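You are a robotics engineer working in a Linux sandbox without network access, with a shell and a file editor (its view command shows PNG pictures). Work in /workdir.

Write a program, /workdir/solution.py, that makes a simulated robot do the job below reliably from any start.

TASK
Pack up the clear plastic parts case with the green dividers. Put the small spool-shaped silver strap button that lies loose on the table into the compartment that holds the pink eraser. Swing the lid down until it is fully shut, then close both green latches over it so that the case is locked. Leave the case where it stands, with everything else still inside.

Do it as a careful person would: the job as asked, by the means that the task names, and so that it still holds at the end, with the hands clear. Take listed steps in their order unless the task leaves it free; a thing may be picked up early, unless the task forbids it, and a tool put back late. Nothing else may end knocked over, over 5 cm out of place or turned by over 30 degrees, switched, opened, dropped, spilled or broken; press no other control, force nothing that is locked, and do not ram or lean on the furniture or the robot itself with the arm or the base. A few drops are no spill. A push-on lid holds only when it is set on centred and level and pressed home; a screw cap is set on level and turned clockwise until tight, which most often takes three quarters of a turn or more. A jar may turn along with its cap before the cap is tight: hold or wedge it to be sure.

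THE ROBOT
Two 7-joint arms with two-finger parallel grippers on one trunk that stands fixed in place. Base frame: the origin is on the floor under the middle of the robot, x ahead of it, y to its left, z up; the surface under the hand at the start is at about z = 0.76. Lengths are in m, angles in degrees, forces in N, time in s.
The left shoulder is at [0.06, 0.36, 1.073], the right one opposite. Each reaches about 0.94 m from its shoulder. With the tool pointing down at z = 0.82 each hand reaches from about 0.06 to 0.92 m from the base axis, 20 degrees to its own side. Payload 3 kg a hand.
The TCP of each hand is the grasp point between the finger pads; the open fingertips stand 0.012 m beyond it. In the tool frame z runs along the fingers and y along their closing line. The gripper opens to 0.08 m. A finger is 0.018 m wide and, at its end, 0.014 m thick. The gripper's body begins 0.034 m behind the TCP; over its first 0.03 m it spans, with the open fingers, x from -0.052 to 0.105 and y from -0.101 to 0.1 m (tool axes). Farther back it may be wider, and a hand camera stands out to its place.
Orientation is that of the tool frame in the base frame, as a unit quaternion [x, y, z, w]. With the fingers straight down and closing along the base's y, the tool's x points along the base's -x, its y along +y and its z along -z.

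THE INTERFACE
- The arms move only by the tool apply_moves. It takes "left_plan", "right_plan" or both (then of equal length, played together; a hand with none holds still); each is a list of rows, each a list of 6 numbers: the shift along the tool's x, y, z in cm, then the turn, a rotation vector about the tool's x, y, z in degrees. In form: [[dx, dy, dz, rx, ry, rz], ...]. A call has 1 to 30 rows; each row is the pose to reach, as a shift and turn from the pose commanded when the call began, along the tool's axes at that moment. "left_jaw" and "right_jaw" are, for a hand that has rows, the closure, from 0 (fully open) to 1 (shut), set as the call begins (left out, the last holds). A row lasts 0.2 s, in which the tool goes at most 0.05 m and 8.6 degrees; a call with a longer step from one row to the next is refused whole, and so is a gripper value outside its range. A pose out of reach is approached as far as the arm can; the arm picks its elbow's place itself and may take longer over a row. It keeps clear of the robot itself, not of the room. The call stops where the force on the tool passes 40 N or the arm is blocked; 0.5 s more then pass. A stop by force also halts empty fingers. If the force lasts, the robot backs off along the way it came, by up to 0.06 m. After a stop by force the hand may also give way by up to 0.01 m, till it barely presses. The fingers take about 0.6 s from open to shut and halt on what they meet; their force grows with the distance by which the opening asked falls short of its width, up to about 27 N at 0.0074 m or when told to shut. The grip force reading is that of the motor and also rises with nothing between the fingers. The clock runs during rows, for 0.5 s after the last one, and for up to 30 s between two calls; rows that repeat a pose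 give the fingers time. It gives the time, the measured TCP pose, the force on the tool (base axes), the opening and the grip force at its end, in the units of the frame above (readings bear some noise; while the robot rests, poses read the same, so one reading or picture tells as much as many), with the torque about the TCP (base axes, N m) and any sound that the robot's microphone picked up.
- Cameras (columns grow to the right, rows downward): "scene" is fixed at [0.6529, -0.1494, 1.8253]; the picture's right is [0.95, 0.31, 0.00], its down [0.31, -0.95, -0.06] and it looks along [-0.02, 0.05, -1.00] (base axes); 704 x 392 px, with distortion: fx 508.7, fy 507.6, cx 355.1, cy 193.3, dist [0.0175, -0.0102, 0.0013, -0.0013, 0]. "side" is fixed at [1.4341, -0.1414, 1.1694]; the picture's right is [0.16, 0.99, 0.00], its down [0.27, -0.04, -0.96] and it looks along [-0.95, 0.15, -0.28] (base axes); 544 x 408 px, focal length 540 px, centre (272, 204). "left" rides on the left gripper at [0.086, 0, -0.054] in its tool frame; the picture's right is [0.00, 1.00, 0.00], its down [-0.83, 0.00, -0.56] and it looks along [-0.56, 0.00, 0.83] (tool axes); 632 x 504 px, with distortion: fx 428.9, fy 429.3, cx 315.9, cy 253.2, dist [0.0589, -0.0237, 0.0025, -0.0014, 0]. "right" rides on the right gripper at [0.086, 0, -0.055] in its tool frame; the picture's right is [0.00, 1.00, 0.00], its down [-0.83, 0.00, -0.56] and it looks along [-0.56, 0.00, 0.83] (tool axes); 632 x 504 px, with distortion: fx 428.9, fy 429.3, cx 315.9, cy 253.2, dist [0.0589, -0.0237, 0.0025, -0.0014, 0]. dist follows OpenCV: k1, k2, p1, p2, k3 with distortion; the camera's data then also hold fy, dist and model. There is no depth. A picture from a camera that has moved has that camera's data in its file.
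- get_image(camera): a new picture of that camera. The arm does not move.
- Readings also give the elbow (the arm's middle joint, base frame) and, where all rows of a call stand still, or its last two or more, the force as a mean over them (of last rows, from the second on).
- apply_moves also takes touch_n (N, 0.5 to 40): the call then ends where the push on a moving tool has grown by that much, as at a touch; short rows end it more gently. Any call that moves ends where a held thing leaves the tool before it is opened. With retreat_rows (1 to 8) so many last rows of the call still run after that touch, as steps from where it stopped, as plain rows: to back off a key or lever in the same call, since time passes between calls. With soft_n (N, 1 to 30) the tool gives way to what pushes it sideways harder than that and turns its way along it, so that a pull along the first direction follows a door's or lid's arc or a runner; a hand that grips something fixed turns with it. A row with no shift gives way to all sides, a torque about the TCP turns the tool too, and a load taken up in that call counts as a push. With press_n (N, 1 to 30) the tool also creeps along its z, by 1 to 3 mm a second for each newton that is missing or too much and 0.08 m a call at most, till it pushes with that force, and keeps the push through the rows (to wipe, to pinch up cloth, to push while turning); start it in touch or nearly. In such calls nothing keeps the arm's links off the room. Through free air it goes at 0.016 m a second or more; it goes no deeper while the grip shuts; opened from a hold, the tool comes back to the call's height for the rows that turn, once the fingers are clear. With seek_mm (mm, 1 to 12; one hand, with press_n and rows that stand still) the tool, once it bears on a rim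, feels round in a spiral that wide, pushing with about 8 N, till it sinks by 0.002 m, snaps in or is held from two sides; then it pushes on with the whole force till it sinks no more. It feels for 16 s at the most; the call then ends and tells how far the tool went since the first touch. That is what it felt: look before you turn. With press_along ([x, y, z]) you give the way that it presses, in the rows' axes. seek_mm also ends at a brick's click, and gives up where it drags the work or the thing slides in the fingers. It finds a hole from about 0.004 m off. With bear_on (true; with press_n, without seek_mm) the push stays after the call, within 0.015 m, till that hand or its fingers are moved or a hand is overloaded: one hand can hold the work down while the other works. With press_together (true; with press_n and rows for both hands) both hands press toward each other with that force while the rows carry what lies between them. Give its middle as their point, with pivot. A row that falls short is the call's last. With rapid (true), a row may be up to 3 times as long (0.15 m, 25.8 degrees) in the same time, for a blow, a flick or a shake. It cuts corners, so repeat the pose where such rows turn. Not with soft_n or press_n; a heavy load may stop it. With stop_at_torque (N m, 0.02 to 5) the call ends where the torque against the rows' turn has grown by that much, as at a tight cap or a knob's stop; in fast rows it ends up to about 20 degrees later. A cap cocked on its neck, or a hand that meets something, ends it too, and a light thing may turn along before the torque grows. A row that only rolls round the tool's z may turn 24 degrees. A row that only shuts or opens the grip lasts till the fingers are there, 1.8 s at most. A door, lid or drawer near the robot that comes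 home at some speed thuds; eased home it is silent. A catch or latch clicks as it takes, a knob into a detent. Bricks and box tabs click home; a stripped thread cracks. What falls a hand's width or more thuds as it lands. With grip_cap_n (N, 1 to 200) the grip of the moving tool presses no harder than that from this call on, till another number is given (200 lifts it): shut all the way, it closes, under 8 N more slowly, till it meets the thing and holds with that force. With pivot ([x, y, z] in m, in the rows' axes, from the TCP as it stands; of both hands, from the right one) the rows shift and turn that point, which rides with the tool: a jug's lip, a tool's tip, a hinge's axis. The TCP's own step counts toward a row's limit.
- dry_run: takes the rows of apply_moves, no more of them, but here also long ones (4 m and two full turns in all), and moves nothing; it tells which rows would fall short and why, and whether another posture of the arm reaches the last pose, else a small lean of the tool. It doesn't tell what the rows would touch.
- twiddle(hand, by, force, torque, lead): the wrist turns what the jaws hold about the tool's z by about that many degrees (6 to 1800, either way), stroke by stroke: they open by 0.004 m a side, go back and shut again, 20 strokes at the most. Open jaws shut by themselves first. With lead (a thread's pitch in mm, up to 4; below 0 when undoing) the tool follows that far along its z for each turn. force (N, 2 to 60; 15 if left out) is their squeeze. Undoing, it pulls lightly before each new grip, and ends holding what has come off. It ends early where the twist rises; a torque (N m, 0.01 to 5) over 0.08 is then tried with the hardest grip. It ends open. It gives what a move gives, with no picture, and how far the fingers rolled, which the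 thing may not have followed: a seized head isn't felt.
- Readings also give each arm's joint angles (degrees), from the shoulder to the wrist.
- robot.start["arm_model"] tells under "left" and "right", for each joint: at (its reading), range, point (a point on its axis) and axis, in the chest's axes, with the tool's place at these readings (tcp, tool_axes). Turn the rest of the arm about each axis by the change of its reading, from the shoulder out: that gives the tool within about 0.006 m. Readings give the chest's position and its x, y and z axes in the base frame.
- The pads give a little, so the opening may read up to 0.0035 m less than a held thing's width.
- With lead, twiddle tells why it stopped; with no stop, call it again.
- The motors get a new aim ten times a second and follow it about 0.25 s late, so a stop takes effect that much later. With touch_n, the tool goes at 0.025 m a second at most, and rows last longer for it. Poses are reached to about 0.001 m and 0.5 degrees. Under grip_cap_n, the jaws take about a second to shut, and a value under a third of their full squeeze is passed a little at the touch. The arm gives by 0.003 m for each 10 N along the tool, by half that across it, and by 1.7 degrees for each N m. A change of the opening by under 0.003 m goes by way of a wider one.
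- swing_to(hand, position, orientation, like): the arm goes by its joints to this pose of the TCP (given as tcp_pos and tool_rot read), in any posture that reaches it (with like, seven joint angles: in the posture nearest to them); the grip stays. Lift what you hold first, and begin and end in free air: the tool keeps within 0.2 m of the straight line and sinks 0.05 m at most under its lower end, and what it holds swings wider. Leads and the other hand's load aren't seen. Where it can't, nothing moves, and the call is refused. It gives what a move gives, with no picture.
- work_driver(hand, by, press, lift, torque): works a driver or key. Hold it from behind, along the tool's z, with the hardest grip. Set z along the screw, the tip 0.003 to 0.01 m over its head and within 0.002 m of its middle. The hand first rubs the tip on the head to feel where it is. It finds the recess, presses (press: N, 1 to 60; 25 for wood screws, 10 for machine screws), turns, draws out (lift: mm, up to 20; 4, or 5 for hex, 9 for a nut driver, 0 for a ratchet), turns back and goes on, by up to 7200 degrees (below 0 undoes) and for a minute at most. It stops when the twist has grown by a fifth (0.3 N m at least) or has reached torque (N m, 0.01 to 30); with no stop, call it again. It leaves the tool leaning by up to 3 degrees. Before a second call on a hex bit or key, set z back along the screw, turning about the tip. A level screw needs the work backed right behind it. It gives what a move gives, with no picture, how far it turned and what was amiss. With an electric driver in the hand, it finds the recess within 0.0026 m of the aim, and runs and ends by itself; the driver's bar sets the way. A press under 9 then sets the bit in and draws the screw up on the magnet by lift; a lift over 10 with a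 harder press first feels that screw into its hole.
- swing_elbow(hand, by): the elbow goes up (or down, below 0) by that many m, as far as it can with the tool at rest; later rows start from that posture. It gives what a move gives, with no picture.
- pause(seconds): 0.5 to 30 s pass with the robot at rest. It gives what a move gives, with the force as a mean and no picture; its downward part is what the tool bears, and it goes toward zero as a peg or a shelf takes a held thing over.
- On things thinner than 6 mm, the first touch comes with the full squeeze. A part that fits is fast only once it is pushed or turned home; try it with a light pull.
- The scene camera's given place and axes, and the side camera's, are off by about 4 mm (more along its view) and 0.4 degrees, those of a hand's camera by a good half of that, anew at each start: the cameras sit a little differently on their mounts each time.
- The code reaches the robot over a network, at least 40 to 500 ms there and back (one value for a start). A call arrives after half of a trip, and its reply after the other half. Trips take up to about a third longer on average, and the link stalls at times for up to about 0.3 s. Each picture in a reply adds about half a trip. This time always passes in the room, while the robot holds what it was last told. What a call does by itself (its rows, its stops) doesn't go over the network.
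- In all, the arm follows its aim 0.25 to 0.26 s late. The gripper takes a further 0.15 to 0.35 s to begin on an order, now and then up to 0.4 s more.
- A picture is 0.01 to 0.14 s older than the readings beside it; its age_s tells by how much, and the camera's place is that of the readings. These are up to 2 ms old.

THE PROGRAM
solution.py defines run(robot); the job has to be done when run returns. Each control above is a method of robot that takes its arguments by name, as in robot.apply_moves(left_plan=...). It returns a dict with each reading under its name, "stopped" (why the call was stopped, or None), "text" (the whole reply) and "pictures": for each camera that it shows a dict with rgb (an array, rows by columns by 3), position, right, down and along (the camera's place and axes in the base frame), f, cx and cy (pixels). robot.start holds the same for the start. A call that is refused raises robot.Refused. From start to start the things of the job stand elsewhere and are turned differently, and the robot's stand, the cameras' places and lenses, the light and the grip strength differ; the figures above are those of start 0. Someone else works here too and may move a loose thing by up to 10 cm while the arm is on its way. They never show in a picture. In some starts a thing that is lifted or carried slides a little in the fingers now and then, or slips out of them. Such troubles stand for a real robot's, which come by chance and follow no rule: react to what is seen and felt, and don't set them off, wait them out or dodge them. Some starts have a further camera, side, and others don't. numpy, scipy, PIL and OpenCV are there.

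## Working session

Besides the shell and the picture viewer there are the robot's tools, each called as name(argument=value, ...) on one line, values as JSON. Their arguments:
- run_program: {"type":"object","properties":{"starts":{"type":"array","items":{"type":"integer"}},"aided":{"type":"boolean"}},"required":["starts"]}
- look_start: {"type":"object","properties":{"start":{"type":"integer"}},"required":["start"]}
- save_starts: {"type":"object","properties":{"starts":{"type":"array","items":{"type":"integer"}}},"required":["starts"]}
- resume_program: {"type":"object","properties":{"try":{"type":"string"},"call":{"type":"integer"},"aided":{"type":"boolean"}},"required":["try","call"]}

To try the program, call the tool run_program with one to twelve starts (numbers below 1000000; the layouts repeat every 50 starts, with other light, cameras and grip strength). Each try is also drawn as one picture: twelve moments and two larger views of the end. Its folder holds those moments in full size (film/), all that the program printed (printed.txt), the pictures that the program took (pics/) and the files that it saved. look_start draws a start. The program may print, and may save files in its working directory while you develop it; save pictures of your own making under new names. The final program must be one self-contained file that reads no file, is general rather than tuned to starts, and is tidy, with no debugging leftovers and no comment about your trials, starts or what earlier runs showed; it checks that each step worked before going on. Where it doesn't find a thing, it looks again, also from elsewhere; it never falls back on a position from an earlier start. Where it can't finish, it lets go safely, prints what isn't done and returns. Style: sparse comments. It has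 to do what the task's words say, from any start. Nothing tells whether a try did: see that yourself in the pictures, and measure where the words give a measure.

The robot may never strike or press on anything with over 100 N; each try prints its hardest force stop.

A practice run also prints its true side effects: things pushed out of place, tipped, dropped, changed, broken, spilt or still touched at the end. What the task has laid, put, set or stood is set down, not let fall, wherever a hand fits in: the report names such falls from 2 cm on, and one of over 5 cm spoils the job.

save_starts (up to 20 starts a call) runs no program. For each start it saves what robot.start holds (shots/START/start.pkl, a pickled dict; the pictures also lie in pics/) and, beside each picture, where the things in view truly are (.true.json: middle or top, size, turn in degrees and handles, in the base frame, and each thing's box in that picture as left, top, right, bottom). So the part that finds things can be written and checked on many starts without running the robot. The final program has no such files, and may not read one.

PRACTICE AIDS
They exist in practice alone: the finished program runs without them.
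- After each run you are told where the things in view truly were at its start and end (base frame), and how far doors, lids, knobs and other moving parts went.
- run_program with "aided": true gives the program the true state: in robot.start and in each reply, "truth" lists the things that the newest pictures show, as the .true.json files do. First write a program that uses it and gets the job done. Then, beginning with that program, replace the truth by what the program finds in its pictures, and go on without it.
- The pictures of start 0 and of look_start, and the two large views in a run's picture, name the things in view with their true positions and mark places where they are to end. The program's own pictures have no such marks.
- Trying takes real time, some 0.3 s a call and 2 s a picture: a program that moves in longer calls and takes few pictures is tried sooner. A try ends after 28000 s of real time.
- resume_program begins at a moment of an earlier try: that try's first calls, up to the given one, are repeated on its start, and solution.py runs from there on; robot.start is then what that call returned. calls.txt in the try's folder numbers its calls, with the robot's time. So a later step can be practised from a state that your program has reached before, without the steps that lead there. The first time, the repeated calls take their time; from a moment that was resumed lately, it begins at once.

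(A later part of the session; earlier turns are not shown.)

run_program(starts=[216,219,220,221,230,233,236,242,245,249], aided=true)

```text
start 216: the program ran to its end; ended at 208 s after 96 calls; force stops 0; side effects: none; picture: runs/025_start216/film.png
truly, at the start (base frame, m): strap button middle [0.528, 0.262, 0.767], turned 163.0 degrees; parts case middle [0.66, -0.216, 0.777], turned 176.0 degrees; parts case lid middle [0.655, -0.299, 0.857], turned to 100.0 degrees (shut 0.0, open 115.0); green latch middle [0.744, -0.131, 0.776], turned to 80.0 degrees (shut 0.0, open 80.0); green latch middle [0.581, -0.121, 0.776], turned to 80.0 degrees (shut 0.0, open 80.0); high e string tuning key middle [0.545, -0.321, 0.828], turned to -0.0 degrees (shut 0.0, open 360.0); clip-on tuner middle [0.432, -0.365, 0.825], turned 176.0 degrees; b string tuning key middle [0.509, -0.318, 0.82], turned to -0.0 degrees (shut 0.0, open 360.0); low e string tuning key middle [0.538, -0.431, 0.828], turned to 0.0 degrees (shut 0.0, open 360.0); g string tuning key middle [0.472, -0.316, 0.811], turned to -0.0 degrees (shut 0.0, open 360.0); a string tuning key middle [0.501, -0.429, 0.82], turned to 0.0 degrees (shut 0.0, open 360.0); d string tuning key middle [0.464, -0.426, 0.811], turned to 0.0 degrees (shut 0.0, open 360.0); neck rest middle [0.636, -0.382, 0.808], turned 176.0 degrees; spare neck tuning key middle [0.519, 0.341, 0.843], turned to 0.0 degrees (shut 0.0, open 360.0); bone nut middle [0.59, -0.241, 0.767], turned -172.0 degrees; spare neck tuning key middle [0.484, 0.328, 0.837], turned to 0.0 degrees (shut 0.0, open 360.0)
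truly, at the end (base frame, m): strap button middle [0.608, -0.208, 0.771], turned -21.0 degrees; parts case middle [0.665, -0.207, 0.777], turned 179.0 degrees; parts case lid middle [0.665, -0.206, 0.801], turned to -0.0 degrees (shut 0.0, open 115.0); green latch middle [0.746, -0.144, 0.793], turned to -0.0 degrees (shut 0.0, open 80.0); green latch middle [0.582, -0.14, 0.793], turned to -0.0 degrees (shut 0.0, open 80.0); spare neck tuning key middle [0.448, 0.429, 0.837], turned to -0.0 degrees (shut 0.0, open 360.0); spare neck tuning key middle [0.483, 0.441, 0.843], turned to -0.0 degrees (shut 0.0, open 360.0); tuner power key middle [0.429, -0.349, 0.843], slid to -0.0 (shut 0.0, open 0.002); spare neck tuning key middle [0.412, 0.416, 0.831], turned to -0.0 degrees (shut 0.0, open 360.0); clip-on tuner middle [0.432, -0.365, 0.825], turned 176.0 degrees; spare neck tuning key middle [0.484, 0.328, 0.837], turned to 0.0 degrees (shut 0.0, open 360.0); spare neck tuning key middle [0.519, 0.341, 0.843], turned to 0.0 degrees (shut 0.0, open 360.0); spare neck tuning key middle [0.449, 0.315, 0.831], turned to 0.0 degrees (shut 0.0, open 360.0); a string tuning key middle [0.501, -0.429, 0.82], turned to 0.0 degrees (shut 0.0, open 360.0); d string tuning key middle [0.464, -0.426, 0.811], turned to 0.0 degrees (shut 0.0, open 360.0); low e string tuning key middle [0.538, -0.431, 0.828], turned to 0.0 degrees (shut 0.0, open 360.0)
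truly, parts that move: parts case lid turns from 0 (shut) to 115 (open) degrees: 100 at the start, -0 to 100 on the way, -0 at the end; green latch turns from 0 (shut) to 80 (open) degrees: 80 at the start, 80 to 80 on the way, 80 at the end; green latch turns from 0 (shut) to 80 (open) degrees: 80 at the start, 80 to 80 on the way, 80 at the end; high e string tuning key turns from 0 (shut) to 360 (open) degrees: -0 at the start, -0 to -0 on the way, -0 at the end; b string tuning key turns from 0 (shut) to 360 (open) degrees: -0 at the start, -0 to -0 on the way, -0 at the end; low e string tuning key turns from 0 (shut) to 360 (open) degrees: 0 at the start, 0 to 0 on the way, 0 at the end; g string tuning key turns from 0 (shut) to 360 (open) degrees: -0 at the start, -0 to -0 on the way, -0 at the end; a string tuning key turns from 0 (shut) to 360 (open) degrees: 0 at the start, 0 to 0 on the way, 0 at the end

start 219: the program ran to its end; ended at 212 s after 97 calls; force stops 0; side effects: none; picture: runs/025_start219/film.png
truly, at the start (base frame, m): strap button middle [0.531, 0.244, 0.767], turned 28.0 degrees; parts case middle [0.66, -0.216, 0.777], turned 176.0 degrees; parts case lid middle [0.655, -0.299, 0.857], turned to 100.0 degrees (shut 0.0, open 115.0); green latch middle [0.744, -0.131, 0.776], turned to 80.0 degrees (shut 0.0, open 80.0); green latch middle [0.581, -0.121, 0.776], turned to 80.0 degrees (shut 0.0, open 80.0); tuner power key middle [0.429, -0.349, 0.843], slid to -0.0 (shut 0.0, open 0.002); clip-on tuner middle [0.432, -0.365, 0.825], turned 176.0 degrees; b string tuning key middle [0.508, -0.319, 0.82], turned to -0.0 degrees (shut 0.0, open 360.0); g string tuning key middle [0.471, -0.316, 0.811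], turned to -0.0 degrees (shut 0.0, open 360.0); high e string tuning key middle [0.545, -0.321, 0.828], turned to -0.0 degrees (shut 0.0, open 360.0); spray cap middle [0.526, -0.051, 0.876], turned 180.0 degrees; spray button middle [0.526, -0.051, 0.877], slid to -0.0 (shut 0.0, open 0.004); a string tuning key middle [0.501, -0.429, 0.82], turned to 0.0 degrees (shut 0.0, open 360.0); d string tuning key middle [0.464, -0.427, 0.811], turned to 0.0 degrees (shut 0.0, open 360.0); low e string tuning key middle [0.538, -0.432, 0.828], turned to 0.0 degrees (shut 0.0, open 360.0); polish spray bottle middle [0.526, -0.051, 0.812], turned 180.0 degrees
truly, at the end (base frame, m): strap button middle [0.605, -0.206, 0.771], turned -166.0 degrees; parts case middle [0.662, -0.213, 0.777], turned 177.0 degrees; parts case lid middle [0.662, -0.212, 0.801], turned to -0.0 degrees (shut 0.0, open 115.0); green latch middle [0.744, -0.152, 0.793], turned to -0.0 degrees (shut 0.0, open 80.0); green latch middle [0.581, -0.143, 0.793], turned to -0.0 degrees (shut 0.0, open 80.0); spare neck tuning key middle [0.448, 0.428, 0.837], turned to -0.0 degrees (shut 0.0, open 360.0); spare neck tuning key middle [0.483, 0.441, 0.843], turned to -0.0 degrees (shut 0.0, open 360.0); tuner power key middle [0.429, -0.349, 0.843], slid to -0.0 (shut 0.0, open 0.002); spare neck tuning key middle [0.413, 0.416, 0.831], turned to -0.0 degrees (shut 0.0, open 360.0); clip-on tuner middle [0.432, -0.365, 0.825], turned 176.0 degrees; spare neck tuning key middle [0.484, 0.328, 0.837], turned to 0.0 degrees (shut 0.0, open 360.0); spare neck tuning key middle [0.519, 0.341, 0.843], turned to 0.0 degrees (shut 0.0, open 360.0); a string tuning key middle [0.501, -0.429, 0.82], turned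 to -0.0 degrees (shut 0.0, open 360.0); spare neck tuning key middle [0.449, 0.315, 0.831], turned to 0.0 degrees (shut 0.0, open 360.0); d string tuning key middle [0.464, -0.427, 0.811], turned to -0.0 degrees (shut 0.0, open 360.0); low e string tuning key middle [0.538, -0.432, 0.828], turned to -0.0 degrees (shut 0.0, open 360.0)
truly, parts that move: parts case lid turns from 0 (shut) to 115 (open) degrees: 100 at the start, -0 to 100.1 on the way, -0 at the end; green latch turns from 0 (shut) to 80 (open) degrees: 80 at the start, 80 to 80 on the way, 80 at the end; green latch turns from 0 (shut) to 80 (open) degrees: 80 at the start, 80 to 80 on the way, 80 at the end; tuner power key slides from 0 (shut) to 2 (open) mm: -0 at the start, -0 to -0 on the way, -0 at the end; b string tuning key turns from 0 (shut) to 360 (open) degrees: -0 at the start, -0 to -0 on the way, -0 at the end; g string tuning key turns from 0 (shut) to 360 (open) degrees: -0 at the start, -0 to -0 on the way, -0 at the end; high e string tuning key turns from 0 (shut) to 360 (open) degrees: -0 at the start, -0 to -0 on the way, -0 at the end; spray button slides from 0 (shut) to 4 (open) mm: -0 at the start, -0 to -0 on the way, -0 at the end

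start 220: the program ran to its end; ended at 233 s after 97 calls; force stops 0; side effects: none; picture: runs/025_start220/film.png
truly, at the start (base frame, m): strap button middle [0.526, 0.254, 0.767], turned 75.0 degrees; parts case middle [0.66, -0.216, 0.777], turned 176.0 degrees; parts case lid middle [0.655, -0.299, 0.857], turned to 100.0 degrees (shut 0.0, open 115.0); green latch middle [0.744, -0.131, 0.776], turned to 80.0 degrees (shut 0.0, open 80.0); green latch middle [0.581, -0.121, 0.776], turned to 80.0 degrees (shut 0.0, open 80.0); low e string tuning key middle [0.538, -0.432, 0.828], turned to 0.0 degrees (shut 0.0, open 360.0); a string tuning key middle [0.501, -0.429, 0.82], turned to 0.0 degrees (shut 0.0, open 360.0); high e string tuning key middle [0.545, -0.321, 0.828], turned to -0.0 degrees (shut 0.0, open 360.0); clip-on tuner middle [0.432, -0.365, 0.825], turned 176.0 degrees; d string tuning key middle [0.464, -0.427, 0.811], turned to 0.0 degrees (shut 0.0, open 360.0); b string tuning key middle [0.508, -0.319, 0.82], turned to -0.0 degrees (shut 0.0, open 360.0); neck rest middle [0.636, -0.383, 0.808], turned 176.0 degrees; g string tuning key middle [0.471, -0.316, 0.811], turned to -0.0 degrees (shut 0.0, open 360.0); spray cap middle [0.526, -0.051, 0.876], turned 180.0 degrees; spray button middle [0.526, -0.051, 0.877], slid to -0.0 (shut 0.0, open 0.004); spare neck tuning key middle [0.519, 0.341, 0.843], turned to 0.0 degrees (shut 0.0, open 360.0)
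truly, at the end (base frame, m): strap button middle [0.594, -0.207, 0.771], turned -95.0 degrees; parts case middle [0.663, -0.214, 0.777], turned 176.0 degrees; parts case lid middle [0.663, -0.213, 0.801], turned to -0.0 degrees (shut 0.0, open 115.0); green latch middle [0.746, -0.155, 0.793], turned to -0.0 degrees (shut 0.0, open 80.0); green latch middle [0.583, -0.143, 0.793], turned to -0.0 degrees (shut 0.0, open 80.0); tuner power key middle [0.429, -0.349, 0.843], slid to -0.0 (shut 0.0, open 0.002); clip-on tuner middle [0.432, -0.365, 0.825], turned 176.0 degrees; spare neck tuning key middle [0.484, 0.328, 0.837], turned to 0.0 degrees (shut 0.0, open 360.0); spare neck tuning key middle [0.519, 0.341, 0.843], turned to 0.0 degrees (shut 0.0, open 360.0); spare neck tuning key middle [0.449, 0.315, 0.831], turned to 0.0 degrees (shut 0.0, open 360.0); a string tuning key middle [0.501, -0.429, 0.82], turned to 0.0 degrees (shut 0.0, open 360.0); d string tuning key middle [0.464, -0.427, 0.811], turned to 0.0 degrees (shut 0.0, open 360.0); low e string tuning key middle [0.538, -0.432, 0.828], turned to 0.0 degrees (shut 0.0, open 360.0); b string tuning key middle [0.508, -0.319, 0.82], turned to -0.0 degrees (shut 0.0, open 360.0); g string tuning key middle [0.471, -0.316, 0.811], turned to -0.0 degrees (shut 0.0, open 360.0); high e string tuning key middle [0.545, -0.321, 0.828], turned to -0.0 degrees (shut 0.0, open 360.0)
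truly, parts that move: parts case lid turns from 0 (shut) to 115 (open) degrees: 100 at the start, -0 to 100 on the way, -0 at the end; green latch turns from 0 (shut) to 80 (open) degrees: 80 at the start, 78.7 to 80 on the way, 78.7 at the end; green latch turns from 0 (shut) to 80 (open) degrees: 80 at the start, 80 to 80 on the way, 80 at the end; low e string tuning key turns from 0 (shut) to 360 (open) degrees: 0 at the start, 0 to 0 on the way, 0 at the end; a string tuning key turns from 0 (shut) to 360 (open) degrees: 0 at the start, 0 to 0 on the way, 0 at the end; high e string tuning key turns from 0 (shut) to 360 (open) degrees: -0 at the start, -0 to -0 on the way, -0 at the end; d string tuning key turns from 0 (shut) to 360 (open) degrees: 0 at the start, 0 to 0 on the way, 0 at the end; b string tuning key turns from 0 (shut) to 360 (open) degrees: -0 at the start, -0 to -0 on the way, -0 at the end

start 221: the program ran to its end; ended at 207 s after 97 calls; force stops 0; side effects: none; picture: runs/025_start221/film.png
truly, at the start (base frame, m): strap button middle [0.725, 0.227, 0.768], turned 153.0 degrees; parts case middle [0.66, -0.216, 0.777], turned 176.0 degrees; parts case lid middle [0.655, -0.299, 0.857], turned to 100.0 degrees (shut 0.0, open 115.0); green latch middle [0.744, -0.131, 0.776], turned to 80.0 degrees (shut 0.0, open 80.0); green latch middle [0.581, -0.121, 0.776], turned to 80.0 degrees (shut 0.0, open 80.0); spare neck tuning key middle [0.483, 0.441, 0.843], turned to -0.0 degrees (shut 0.0, open 360.0); spare neck tuning key middle [0.448, 0.429, 0.837], turned to -0.0 degrees (shut 0.0, open 360.0); spare neck tuning key middle [0.412, 0.416, 0.831], turned to -0.0 degrees (shut 0.0, open 360.0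); low e string tuning key middle [0.538, -0.431, 0.828], turned to 0.0 degrees (shut 0.0, open 360.0); high e string tuning key middle [0.545, -0.321, 0.828], turned to -0.0 degrees (shut 0.0, open 360.0); clip-on tuner middle [0.432, -0.365, 0.825], turned 176.0 degrees; a string tuning key middle [0.501, -0.429, 0.82], turned to 0.0 degrees (shut 0.0, open 360.0); b string tuning key middle [0.509, -0.318, 0.82], turned to -0.0 degrees (shut 0.0, open 360.0); d string tuning key middle [0.464, -0.426, 0.811], turned to 0.0 degrees (shut 0.0, open 360.0); g string tuning key middle [0.472, -0.316, 0.811], turned to -0.0 degrees (shut 0.0, open 360.0); neck rest middle [0.636, -0.382, 0.808], turned 176.0 degrees
truly, at the end (base frame, m): strap button middle [0.603, -0.207, 0.771], turned -5.0 degrees; parts case middle [0.661, -0.213, 0.777], turned 176.0 degrees; parts case lid middle [0.661, -0.213, 0.801], turned to -0.0 degrees (shut 0.0, open 115.0); green latch middle [0.744, -0.154, 0.793], turned to -0.0 degrees (shut 0.0, open 80.0); green latch middle [0.581, -0.143, 0.793], turned to -0.0 degrees (shut 0.0, open 80.0); spare neck tuning key middle [0.448, 0.429, 0.837], turned to -0.0 degrees (shut 0.0, open 360.0); spare neck tuning key middle [0.483, 0.441, 0.843], turned to -0.0 degrees (shut 0.0, open 360.0); tuner power key middle [0.429, -0.349, 0.843], slid to -0.0 (shut 0.0, open 0.002); spare neck tuning key middle [0.412, 0.416, 0.831], turned to -0.0 degrees (shut 0.0, open 360.0); clip-on tuner middle [0.432, -0.365, 0.825], turned 176.0 degrees; spare neck tuning key middle [0.484, 0.328, 0.837], turned to 0.0 degrees (shut 0.0, open 360.0); spare neck tuning key middle [0.519, 0.341, 0.843], turned to 0.0 degrees (shut 0.0, open 360.0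); spare neck tuning key middle [0.449, 0.315, 0.831], turned to 0.0 degrees (shut 0.0, open 360.0); a string tuning key middle [0.501, -0.429, 0.82], turned to -0.0 degrees (shut 0.0, open 360.0); d string tuning key middle [0.464, -0.426, 0.811], turned to -0.0 degrees (shut 0.0, open 360.0); low e string tuning key middle [0.538, -0.431, 0.828], turned to -0.0 degrees (shut 0.0, open 360.0)
truly, parts that move: parts case lid turns from 0 (shut) to 115 (open) degrees: 100 at the start, -0 to 100.1 on the way, -0 at the end; green latch turns from 0 (shut) to 80 (open) degrees: 80 at the start, 80 to 80 on the way, 80 at the end; green latch turns from 0 (shut) to 80 (open) degrees: 80 at the start, 80 to 80 on the way, 80 at the end; spare neck tuning key turns from 0 (shut) to 360 (open) degrees: -0 at the start, -0 to -0 on the way, -0 at the end; spare neck tuning key turns from 0 (shut) to 360 (open) degrees: -0 at the start, -0 to -0 on the way, -0 at the end; spare neck tuning key turns from 0 (shut) to 360 (open) degrees: -0 at the start, -0 to -0 on the way, -0 at the end; low e string tuning key turns from 0 (shut) to 360 (open) degrees: 0 at the start, 0 to 0 on the way, -0 at the end; high e string tuning key turns from 0 (shut) to 360 (open) degrees: -0 at the start, -0 to -0 on the way, -0 at the end

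start 230: the program ran to its end; ended at 196 s after 97 calls; force stops 0; side effects: none; picture: runs/025_start230/film.png
truly, at the start (base frame, m): strap button middle [0.525, 0.277, 0.767], turned -13.0 degrees; parts case middle [0.66, -0.216, 0.777], turned 176.0 degrees; parts case lid middle [0.655, -0.299, 0.857], turned to 100.0 degrees (shut 0.0, open 115.0); green latch middle [0.744, -0.131, 0.776], turned to 80.0 degrees (shut 0.0, open 80.0); green latch middle [0.581, -0.121, 0.776], turned to 80.0 degrees (shut 0.0, open 80.0); tuner power key middle [0.429, -0.349, 0.843], slid to -0.0 (shut 0.0, open 0.002); clip-on tuner middle [0.432, -0.365, 0.825], turned 176.0 degrees; spray cap middle [0.526, -0.051, 0.876], turned 180.0 degrees; spray button middle [0.526, -0.051, 0.877], slid to -0.0 (shut 0.0, open 0.004); g string tuning key middle [0.471, -0.316, 0.811], turned to -0.0 degrees (shut 0.0, open 360.0); b string tuning key middle [0.508, -0.319, 0.82], turned to -0.0 degrees (shut 0.0, open 360.0); bridge pin middle [0.631, 0.183, 0.765], turned -124.0 degrees; high e string tuning key middle [0.545, -0.321, 0.828], turned to -0.0 degrees (shut 0.0, open 360.0); bridge pin middle [0.624, 0.199, 0.765], turned -130.0 degrees; bridge pin middle [0.61, 0.208, 0.765], turned -144.0 degrees; sheet of plastic film middle [0.632, 0.201, 0.76], its own corners [[0.636, 0.261, 0.76], [0.572, 0.205, 0.761], [0.629, 0.141, 0.76], [0.692, 0.198, 0.761]], 100% lying open
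truly, at the end (base frame, m): strap button middle [0.601, -0.215, 0.771], turned -18.0 degrees; parts case middle [0.662, -0.211, 0.777], turned 177.0 degrees; parts case lid middle [0.662, -0.211, 0.801], turned to -0.0 degrees (shut 0.0, open 115.0); green latch middle [0.744, -0.151, 0.793], turned to -0.0 degrees (shut 0.0, open 80.0); green latch middle [0.58, -0.142, 0.793], turned to -0.0 degrees (shut 0.0, open 80.0); spare neck tuning key middle [0.448, 0.428, 0.837], turned to -0.0 degrees (shut 0.0, open 360.0); tuner power key middle [0.429, -0.349, 0.843], slid to -0.0 (shut 0.0, open 0.002); spare neck tuning key middle [0.483, 0.441, 0.843], turned to -0.0 degrees (shut 0.0, open 360.0); spare neck tuning key middle [0.413, 0.416, 0.831], turned to -0.0 degrees (shut 0.0, open 360.0); clip-on tuner middle [0.432, -0.365, 0.825], turned 176.0 degrees; spare neck tuning key middle [0.484, 0.328, 0.837], turned to 0.0 degrees (shut 0.0, open 360.0); spare neck tuning key middle [0.519, 0.341, 0.843], turned to 0.0 degrees (shut 0.0, open 360.0); spare neck tuning key middle [0.449, 0.315, 0.831], turned to 0.0 degrees (shut 0.0, open 360.0); a string tuning key middle [0.501, -0.429, 0.82], turned to 0.0 degrees (shut 0.0, open 360.0); d string tuning key middle [0.464, -0.427, 0.811], turned to 0.0 degrees (shut 0.0, open 360.0); low e string tuning key middle [0.538, -0.432, 0.828], turned to 0.0 degrees (shut 0.0, open 360.0)
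truly, parts that move: parts case lid turns from 0 (shut) to 115 (open) degrees: 100 at the start, -0 to 100.1 on the way, -0 at the end; green latch turns from 0 (shut) to 80 (open) degrees: 80 at the start, 80 to 80 on the way, 80 at the end; green latch turns from 0 (shut) to 80 (open) degrees: 80 at the start, 80 to 80 on the way, 80 at the end; tuner power key slides from 0 (shut) to 2 (open) mm: -0 at the start, -0 to -0 on the way, -0 at the end; spray button slides from 0 (shut) to 4 (open) mm: -0 at the start, -0 to -0 on the way, -0 at the end; g string tuning key turns from 0 (shut) to 360 (open) degrees: -0 at the start, -0 to -0 on the way, -0 at the end; b string tuning key turns from 0 (shut) to 360 (open) degrees: -0 at the start, -0 to -0 on the way, -0 at the end; high e string tuning key turns from 0 (shut) to 360 (open) degrees: -0 at the start, -0 to -0 on the way, -0 at the end

start 233: the program ran to its end; ended at 194 s after 95 calls; force stops 0; side effects: none; picture: runs/025_start233/film.png
truly, at the start (base frame, m): strap button middle [0.508, 0.276, 0.767], turned -119.0 degrees; parts case middle [0.66, -0.216, 0.777], turned 176.0 degrees; parts case lid middle [0.655, -0.299, 0.857], turned to 100.0 degrees (shut 0.0, open 115.0); green latch middle [0.744, -0.131, 0.776], turned to 80.0 degrees (shut 0.0, open 80.0); green latch middle [0.581, -0.121, 0.776], turned to 80.0 degrees (shut 0.0, open 80.0); tuner power key middle [0.429, -0.349, 0.843], slid to -0.0 (shut 0.0, open 0.002); clip-on tuner middle [0.432, -0.365, 0.825], turned 176.0 degrees; a string tuning key middle [0.501, -0.429, 0.82], turned to 0.0 degrees (shut 0.0, open 360.0); b string tuning key middle [0.509, -0.318, 0.82], turned to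 -0.0 degrees (shut 0.0, open 360.0); low e string tuning key middle [0.538, -0.431, 0.828], turned to 0.0 degrees (shut 0.0, open 360.0); high e string tuning key middle [0.545, -0.321, 0.828], turned to -0.0 degrees (shut 0.0, open 360.0); d string tuning key middle [0.464, -0.426, 0.811], turned to 0.0 degrees (shut 0.0, open 360.0); g string tuning key middle [0.472, -0.316, 0.811], turned to -0.0 degrees (shut 0.0, open 360.0); spray cap middle [0.526, -0.05, 0.876], turned -180.0 degrees; spray button middle [0.526, -0.05, 0.877], slid to -0.0 (shut 0.0, open 0.004); pebble middle [0.756, 0.095, 0.766], turned -172.0 degrees
truly, at the end (base frame, m): strap button middle [0.598, -0.215, 0.771], turned -90.0 degrees; parts case middle [0.662, -0.214, 0.777], turned 177.0 degrees; parts case lid middle [0.662, -0.213, 0.801], turned to -0.0 degrees (shut 0.0, open 115.0); green latch middle [0.744, -0.153, 0.793], turned to -0.0 degrees (shut 0.0, open 80.0); green latch middle [0.581, -0.144, 0.793], turned to -0.0 degrees (shut 0.0, open 80.0); tuner power key middle [0.429, -0.349, 0.843], slid to -0.0 (shut 0.0, open 0.002); spare neck tuning key middle [0.448, 0.429, 0.837], turned to -0.0 degrees (shut 0.0, open 360.0); spare neck tuning key middle [0.483, 0.441, 0.843], turned to -0.0 degrees (shut 0.0, open 360.0); spare neck tuning key middle [0.412, 0.416, 0.831], turned to -0.0 degrees (shut 0.0, open 360.0); clip-on tuner middle [0.432, -0.365, 0.825], turned 176.0 degrees; spare neck tuning key middle [0.484, 0.328, 0.837], turned to 0.0 degrees (shut 0.0, open 360.0); spare neck tuning key middle [0.519, 0.341, 0.843], turned to 0.0 degrees (shut 0.0, open 360.0); a string tuning key middle [0.501, -0.429, 0.82], turned to 0.0 degrees (shut 0.0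, open 360.0); d string tuning key middle [0.464, -0.426, 0.811], turned to 0.0 degrees (shut 0.0, open 360.0); spare neck tuning key middle [0.449, 0.315, 0.831], turned to 0.0 degrees (shut 0.0, open 360.0); low e string tuning key middle [0.538, -0.431, 0.828], turned to 0.0 degrees (shut 0.0, open 360.0)
truly, parts that move: parts case lid turns from 0 (shut) to 115 (open) degrees: 100 at the start, -0 to 100 on the way, -0 at the end; green latch turns from 0 (shut) to 80 (open) degrees: 80 at the start, 80 to 80 on the way, 80 at the end; green latch turns from 0 (shut) to 80 (open) degrees: 80 at the start, 80 to 80 on the way, 80 at the end; tuner power key slides from 0 (shut) to 2 (open) mm: -0 at the start, -0 to -0 on the way, -0 at the end; a string tuning key turns from 0 (shut) to 360 (open) degrees: 0 at the start, 0 to 0 on the way, 0 at the end; b string tuning key turns from 0 (shut) to 360 (open) degrees: -0 at the start, -0 to -0 on the way, -0 at the end; low e string tuning key turns from 0 (shut) to 360 (open) degrees: 0 at the start, 0 to 0 on the way, 0 at the end; high e string tuning key turns from 0 (shut) to 360 (open) degrees: -0 at the start, -0 to -0 on the way, -0 at the end

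start 236: the program ran to its end; ended at 187 s after 96 calls; force stops 0; side effects: none; picture: runs/025_start236/film.png
truly, at the start (base frame, m): strap button middle [0.837, 0.212, 0.767], turned -54.0 degrees; parts case middle [0.66, -0.216, 0.777], turned 176.0 degrees; parts case lid middle [0.655, -0.299, 0.857], turned to 100.0 degrees (shut 0.0, open 115.0); green latch middle [0.744, -0.131, 0.776], turned to 80.0 degrees (shut 0.0, open 80.0); green latch middle [0.581, -0.121, 0.776], turned to 80.0 degrees (shut 0.0, open 80.0); tuner power key middle [0.429, -0.349, 0.843], slid to -0.0 (shut 0.0, open 0.002); high e string tuning key middle [0.545, -0.321, 0.828], turned to -0.0 degrees (shut 0.0, open 360.0); b string tuning key middle [0.509, -0.318, 0.82], turned to -0.0 degrees (shut 0.0, open 360.0); clip-on tuner middle [0.432, -0.365, 0.825], turned 176.0 degrees; g string tuning key middle [0.472, -0.316, 0.811], turned to -0.0 degrees (shut 0.0, open 360.0); spray cap middle [0.526, -0.05, 0.876], turned -180.0 degrees; spray button middle [0.526, -0.05, 0.877], slid to -0.0 (shut 0.0, open 0.004); spare neck tuning key middle [0.519, 0.341, 0.843], turned to 0.0 degrees (shut 0.0, open 360.0); spare neck tuning key middle [0.484, 0.328, 0.837], turned to 0.0 degrees (shut 0.0, open 360.0); low e string tuning key middle [0.538, -0.431, 0.828], turned to 0.0 degrees (shut 0.0, open 360.0); a string tuning key middle [0.501, -0.429, 0.82], turned to 0.0 degrees (shut 0.0, open 360.0)
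truly, at the end (base frame, m): strap button middle [0.608, -0.205, 0.771], turned 177.0 degrees; parts case middle [0.666, -0.208, 0.777], turned 177.0 degrees; parts case lid middle [0.666, -0.207, 0.801], turned to -0.0 degrees (shut 0.0, open 115.0); green latch middle [0.748, -0.147, 0.793], turned to -0.0 degrees (shut 0.0, open 80.0); green latch middle [0.585, -0.139, 0.793], turned to -0.0 degrees (shut 0.0, open 80.0); spare neck tuning key middle [0.448, 0.429, 0.837], turned to -0.0 degrees (shut 0.0, open 360.0); spare neck tuning key middle [0.483, 0.441, 0.843], turned to -0.0 degrees (shut 0.0, open 360.0); tuner power key middle [0.429, -0.349, 0.843], slid to -0.0 (shut 0.0, open 0.002); spare neck tuning key middle [0.412, 0.416, 0.831], turned to -0.0 degrees (shut 0.0, open 360.0); clip-on tuner middle [0.432, -0.365, 0.825], turned 176.0 degrees; spare neck tuning key middle [0.484, 0.328, 0.837], turned to 0.0 degrees (shut 0.0, open 360.0); spare neck tuning key middle [0.519, 0.341, 0.843], turned to 0.0 degrees (shut 0.0, open 360.0); spare neck tuning key middle [0.449, 0.315, 0.831], turned to 0.0 degrees (shut 0.0, open 360.0); a string tuning key middle [0.501, -0.429, 0.82], turned to -0.0 degrees (shut 0.0, open 360.0); d string tuning key middle [0.464, -0.426, 0.811], turned to -0.0 degrees (shut 0.0, open 360.0); low e string tuning key middle [0.538, -0.431, 0.828], turned to -0.0 degrees (shut 0.0, open 360.0)
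truly, parts that move: parts case lid turns from 0 (shut) to 115 (open) degrees: 100 at the start, -0 to 100 on the way, -0 at the end; green latch turns from 0 (shut) to 80 (open) degrees: 80 at the start, 80 to 80 on the way, 80 at the end; green latch turns from 0 (shut) to 80 (open) degrees: 80 at the start, 80 to 80 on the way, 80 at the end; tuner power key slides from 0 (shut) to 2 (open) mm: -0 at the start, -0 to -0 on the way, -0 at the end; high e string tuning key turns from 0 (shut) to 360 (open) degrees: -0 at the start, -0 to -0 on the way, -0 at the end; b string tuning key turns from 0 (shut) to 360 (open) degrees: -0 at the start, -0 to -0 on the way, -0 at the end; g string tuning key turns from 0 (shut) to 360 (open) degrees: -0 at the start, -0 to -0 on the way, -0 at the end; spray button slides from 0 (shut) to 4 (open) mm: -0 at the start, -0 to -0 on the way, -0 at the end

start 242: the program ran to its end; ended at 194 s after 98 calls; force stops 0; side effects: none; picture: runs/025_start242/film.png
truly, at the start (base frame, m): strap button middle [0.826, 0.172, 0.767], turned 8.0 degrees; parts case middle [0.61, -0.266, 0.777], turned 176.0 degrees; parts case lid middle [0.605, -0.349, 0.857], turned to 100.0 degrees (shut 0.0, open 115.0); green latch middle [0.694, -0.181, 0.776], turned to 80.0 degrees (shut 0.0, open 80.0); green latch middle [0.531, -0.171, 0.776], turned to 80.0 degrees (shut 0.0, open 80.0); clip-on tuner middle [0.382, -0.415, 0.825], turned 176.0 degrees; low e string tuning key middle [0.488, -0.481, 0.828], turned to 0.0 degrees (shut 0.0, open 360.0); high e string tuning key middle [0.495, -0.371, 0.828], turned to -0.0 degrees (shut 0.0, open 360.0); a string tuning key middle [0.451, -0.479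, 0.82], turned to 0.0 degrees (shut 0.0, open 360.0); b string tuning key middle [0.459, -0.368, 0.82], turned to -0.0 degrees (shut 0.0, open 360.0); d string tuning key middle [0.414, -0.476, 0.811], turned to 0.0 degrees (shut 0.0, open 360.0); g string tuning key middle [0.422, -0.366, 0.811], turned to -0.0 degrees (shut 0.0, open 360.0); neck rest middle [0.586, -0.432, 0.808], turned 176.0 degrees; spare neck tuning key middle [0.433, 0.391, 0.843], turned to -0.0 degrees (shut 0.0, open 360.0); spare neck tuning key middle [0.398, 0.379, 0.837], turned to -0.0 degrees (shut 0.0, open 360.0); spare neck tuning key middle [0.362, 0.366, 0.831], turned to -0.0 degrees (shut 0.0, open 360.0)
truly, at the end (base frame, m): strap button middle [0.554, -0.256, 0.771], turned 163.0 degrees; parts case middle [0.614, -0.263, 0.777], turned 176.0 degrees; parts case lid middle [0.614, -0.262, 0.801], turned to -0.0 degrees (shut 0.0, open 115.0); green latch middle [0.696, -0.203, 0.793], turned to -0.0 degrees (shut 0.0, open 80.0); green latch middle [0.533, -0.192, 0.793], turned to -0.0 degrees (shut 0.0, open 80.0); spare neck tuning key middle [0.433, 0.391, 0.843], turned to -0.0 degrees (shut 0.0, open 360.0); tuner power key middle [0.379, -0.399, 0.843], slid to -0.0 (shut 0.0, open 0.002); spare neck tuning key middle [0.398, 0.379, 0.837], turned to -0.0 degrees (shut 0.0, open 360.0); clip-on tuner middle [0.382, -0.415, 0.825], turned 176.0 degrees; spare neck tuning key middle [0.362, 0.366, 0.831], turned to -0.0 degrees (shut 0.0, open 360.0); low e string tuning key middle [0.488, -0.481, 0.828], turned to -0.0 degrees (shut 0.0, open 360.0); high e string tuning key middle [0.495, -0.371, 0.828], turned to -0.0 degrees (shut 0.0, open 360.0); a string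 tuning key middle [0.451, -0.479, 0.82], turned to -0.0 degrees (shut 0.0, open 360.0); b string tuning key middle [0.459, -0.368, 0.82], turned to -0.0 degrees (shut 0.0, open 360.0); spare neck tuning key middle [0.469, 0.291, 0.843], turned to 0.0 degrees (shut 0.0, open 360.0); d string tuning key middle [0.414, -0.476, 0.811], turned to -0.0 degrees (shut 0.0, open 360.0)
truly, parts that move: parts case lid turns from 0 (shut) to 115 (open) degrees: 100 at the start, -0 to 100 on the way, -0 at the end; green latch turns from 0 (shut) to 80 (open) degrees: 80 at the start, 80 to 80 on the way, 80 at the end; green latch turns from 0 (shut) to 80 (open) degrees: 80 at the start, 80 to 80 on the way, 80 at the end; low e string tuning key turns from 0 (shut) to 360 (open) degrees: 0 at the start, 0 to 0 on the way, -0 at the end; high e string tuning key turns from 0 (shut) to 360 (open) degrees: -0 at the start, -0 to -0 on the way, -0 at the end; a string tuning key turns from 0 (shut) to 360 (open) degrees: 0 at the start, 0 to 0 on the way, -0 at the end; b string tuning key turns from 0 (shut) to 360 (open) degrees: -0 at the start, -0 to -0 on the way, -0 at the end; d string tuning key turns from 0 (shut) to 360 (open) degrees: 0 at the start, 0 to 0 on the way, -0 at the end

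start 245: the program ran to its end; ended at 215 s after 96 calls; force stops 0; side effects: none; picture: runs/025_start245/film.png
truly, at the start (base frame, m): strap button middle [0.805, 0.23, 0.768], turned 0.0 degrees; parts case middle [0.66, -0.216, 0.777], turned 176.0 degrees; parts case lid middle [0.655, -0.299, 0.857], turned to 100.0 degrees (shut 0.0, open 115.0); green latch middle [0.744, -0.131, 0.776], turned to 80.0 degrees (shut 0.0, open 80.0); green latch middle [0.581, -0.121, 0.776], turned to 80.0 degrees (shut 0.0, open 80.0); low e string tuning key middle [0.538, -0.431, 0.828], turned to 0.0 degrees (shut 0.0, open 360.0); a string tuning key middle [0.501, -0.429, 0.82], turned to 0.0 degrees (shut 0.0, open 360.0); high e string tuning key middle [0.545, -0.321, 0.828], turned to -0.0 degrees (shut 0.0, open 360.0); tuner power key middle [0.429, -0.349, 0.843], slid to -0.0 (shut 0.0, open 0.002); clip-on tuner middle [0.432, -0.365, 0.825], turned 176.0 degrees; b string tuning key middle [0.509, -0.318, 0.82], turned to -0.0 degrees (shut 0.0, open 360.0); d string tuning key middle [0.464, -0.426, 0.811], turned to 0.0 degrees (shut 0.0, open 360.0); g string tuning key middle [0.472, -0.316, 0.811], turned to -0.0 degrees (shut 0.0, open 360.0); neck rest middle [0.636, -0.382, 0.808], turned 176.0 degrees; spray cap middle [0.526, -0.05, 0.876], turned -180.0 degrees; spray button middle [0.526, -0.05, 0.877], slid to -0.0 (shut 0.0, open 0.004)
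truly, at the end (base frame, m): strap button middle [0.61, -0.204, 0.771], turned 162.0 degrees; parts case middle [0.667, -0.208, 0.777], turned 178.0 degrees; parts case lid middle [0.667, -0.208, 0.801], turned to -0.0 degrees (shut 0.0, open 115.0); green latch middle [0.748, -0.147, 0.793], turned to -0.0 degrees (shut 0.0, open 80.0); green latch middle [0.585, -0.14, 0.793], turned to -0.0 degrees (shut 0.0, open 80.0); spare neck tuning key middle [0.448, 0.429, 0.837], turned to -0.0 degrees (shut 0.0, open 360.0); spare neck tuning key middle [0.483, 0.441, 0.843], turned to -0.0 degrees (shut 0.0, open 360.0); spare neck tuning key middle [0.412, 0.416, 0.831], turned to -0.0 degrees (shut 0.0, open 360.0); tuner power key middle [0.429, -0.349, 0.843], slid to -0.0 (shut 0.0, open 0.002); clip-on tuner middle [0.432, -0.365, 0.825], turned 176.0 degrees; spare neck tuning key middle [0.484, 0.328, 0.837], turned to 0.0 degrees (shut 0.0, open 360.0); spare neck tuning key middle [0.519, 0.341, 0.843], turned to 0.0 degrees (shut 0.0, open 360.0); spare neck tuning key middle [0.449, 0.315, 0.831], turned to 0.0 degrees (shut 0.0, open 360.0); a string tuning key middle [0.501, -0.429, 0.82], turned to -0.0 degrees (shut 0.0, open 360.0); d string tuning key middle [0.464, -0.426, 0.811], turned to -0.0 degrees (shut 0.0, open 360.0); low e string tuning key middle [0.538, -0.431, 0.828], turned to -0.0 degrees (shut 0.0, open 360.0)
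truly, parts that move: parts case lid turns from 0 (shut) to 115 (open) degrees: 100 at the start, -0 to 100 on the way, -0 at the end; green latch turns from 0 (shut) to 80 (open) degrees: 80 at the start, 80 to 80 on the way, 80 at the end; green latch turns from 0 (shut) to 80 (open) degrees: 80 at the start, 80 to 80 on the way, 80 at the end; low e string tuning key turns from 0 (shut) to 360 (open) degrees: 0 at the start, 0 to 0 on the way, -0 at the end; a string tuning key turns from 0 (shut) to 360 (open) degrees: 0 at the start, 0 to 0 on the way, -0 at the end; high e string tuning key turns from 0 (shut) to 360 (open) degrees: -0 at the start, -0 to -0 on the way, -0 at the end; tuner power key slides from 0 (shut) to 2 (open) mm: -0 at the start, -0 to -0 on the way, -0 at the end; b string tuning key turns from 0 (shut) to 360 (open) degrees: -0 at the start, -0 to -0 on the way, -0 at the end

start 249: the program ran to its end; ended at 210 s after 97 calls; force stops 0; side effects: none; picture: runs/025_start249/film.png
truly, at the start (base frame, m): strap button middle [0.613, 0.174, 0.768], turned 168.0 degrees; parts case middle [0.61, -0.266, 0.777], turned 176.0 degrees; parts case lid middle [0.605, -0.349, 0.857], turned to 100.0 degrees (shut 0.0, open 115.0); green latch middle [0.694, -0.181, 0.776], turned to 80.0 degrees (shut 0.0, open 80.0); green latch middle [0.531, -0.171, 0.776], turned to 80.0 degrees (shut 0.0, open 80.0); spray cap middle [0.476, -0.101, 0.876], turned 180.0 degrees; spray button middle [0.476, -0.101, 0.877], slid to -0.0 (shut 0.0, open 0.004); tuner power key middle [0.379, -0.399, 0.843], slid to -0.0 (shut 0.0, open 0.002); high e string tuning key middle [0.495, -0.371, 0.828], turned to -0.0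 degrees (shut 0.0, open 360.0); spare neck tuning key middle [0.399, 0.265, 0.831], turned to 0.0 degrees (shut 0.0, open 360.0); b string tuning key middle [0.458, -0.369, 0.82], turned to -0.0 degrees (shut 0.0, open 360.0); clip-on tuner middle [0.382, -0.415, 0.825], turned 176.0 degrees; polish spray bottle middle [0.476, -0.101, 0.812], turned 180.0 degrees; spare neck tuning key middle [0.434, 0.278, 0.837], turned to 0.0 degrees (shut 0.0, open 360.0); g string tuning key middle [0.421, -0.366, 0.811], turned to -0.0 degrees (shut 0.0, open 360.0); spare neck tuning key middle [0.469, 0.291, 0.843], turned to 0.0 degrees (shut 0.0, open 360.0)
truly, at the end (base frame, m): strap button middle [0.557, -0.254, 0.771], turned -19.0 degrees; parts case middle [0.615, -0.257, 0.777], turned 177.0 degrees; parts case lid middle [0.615, -0.257, 0.801], turned to -0.0 degrees (shut 0.0, open 115.0); green latch middle [0.697, -0.197, 0.793], turned to -0.0 degrees (shut 0.0, open 80.0); green latch middle [0.534, -0.188, 0.793], turned to -0.0 degrees (shut 0.0, open 80.0); tuner power key middle [0.379, -0.399, 0.843], slid to -0.0 (shut 0.0, open 0.002); spare neck tuning key middle [0.433, 0.391, 0.843], turned to -0.0 degrees (shut 0.0, open 360.0); spare neck tuning key middle [0.398, 0.378, 0.837], turned to -0.0 degrees (shut 0.0, open 360.0); clip-on tuner middle [0.382, -0.415, 0.825], turned 176.0 degrees; spare neck tuning key middle [0.363, 0.366, 0.831], turned to -0.0 degrees (shut 0.0, open 360.0); high e string tuning key middle [0.495, -0.371, 0.828], turned to -0.0 degrees (shut 0.0, open 360.0); low e string tuning key middle [0.488, -0.482, 0.828], turned to -0.0 degrees (shut 0.0, open 360.0); b string tuning key middle [0.458, -0.369, 0.82], turned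 to -0.0 degrees (shut 0.0, open 360.0); a string tuning key middle [0.451, -0.479, 0.82], turned to -0.0 degrees (shut 0.0, open 360.0); g string tuning key middle [0.421, -0.366, 0.811], turned to -0.0 degrees (shut 0.0, open 360.0); d string tuning key middle [0.414, -0.477, 0.811], turned to -0.0 degrees (shut 0.0, open 360.0)
truly, parts that move: parts case lid turns from 0 (shut) to 115 (open) degrees: 100 at the start, -0 to 100 on the way, -0 at the end; green latch turns from 0 (shut) to 80 (open) degrees: 80 at the start, 80 to 80 on the way, 80 at the end; green latch turns from 0 (shut) to 80 (open) degrees: 80 at the start, 80 to 80 on the way, 80 at the end; spray button slides from 0 (shut) to 4 (open) mm: -0 at the start, -0 to -0 on the way, -0 at the end; tuner power key slides from 0 (shut) to 2 (open) mm: -0 at the start, -0 to -0 on the way, -0 at the end; high e string tuning key turns from 0 (shut) to 360 (open) degrees: -0 at the start, -0 to -0 on the way, -0 at the end; spare neck tuning key turns from 0 (shut) to 360 (open) degrees: 0 at the start, 0 to 0 on the way, 0 at the end; b string tuning key turns from 0 (shut) to 360 (open) degrees: -0 at the start, -0 to -0 on the way, -0 at the end
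```

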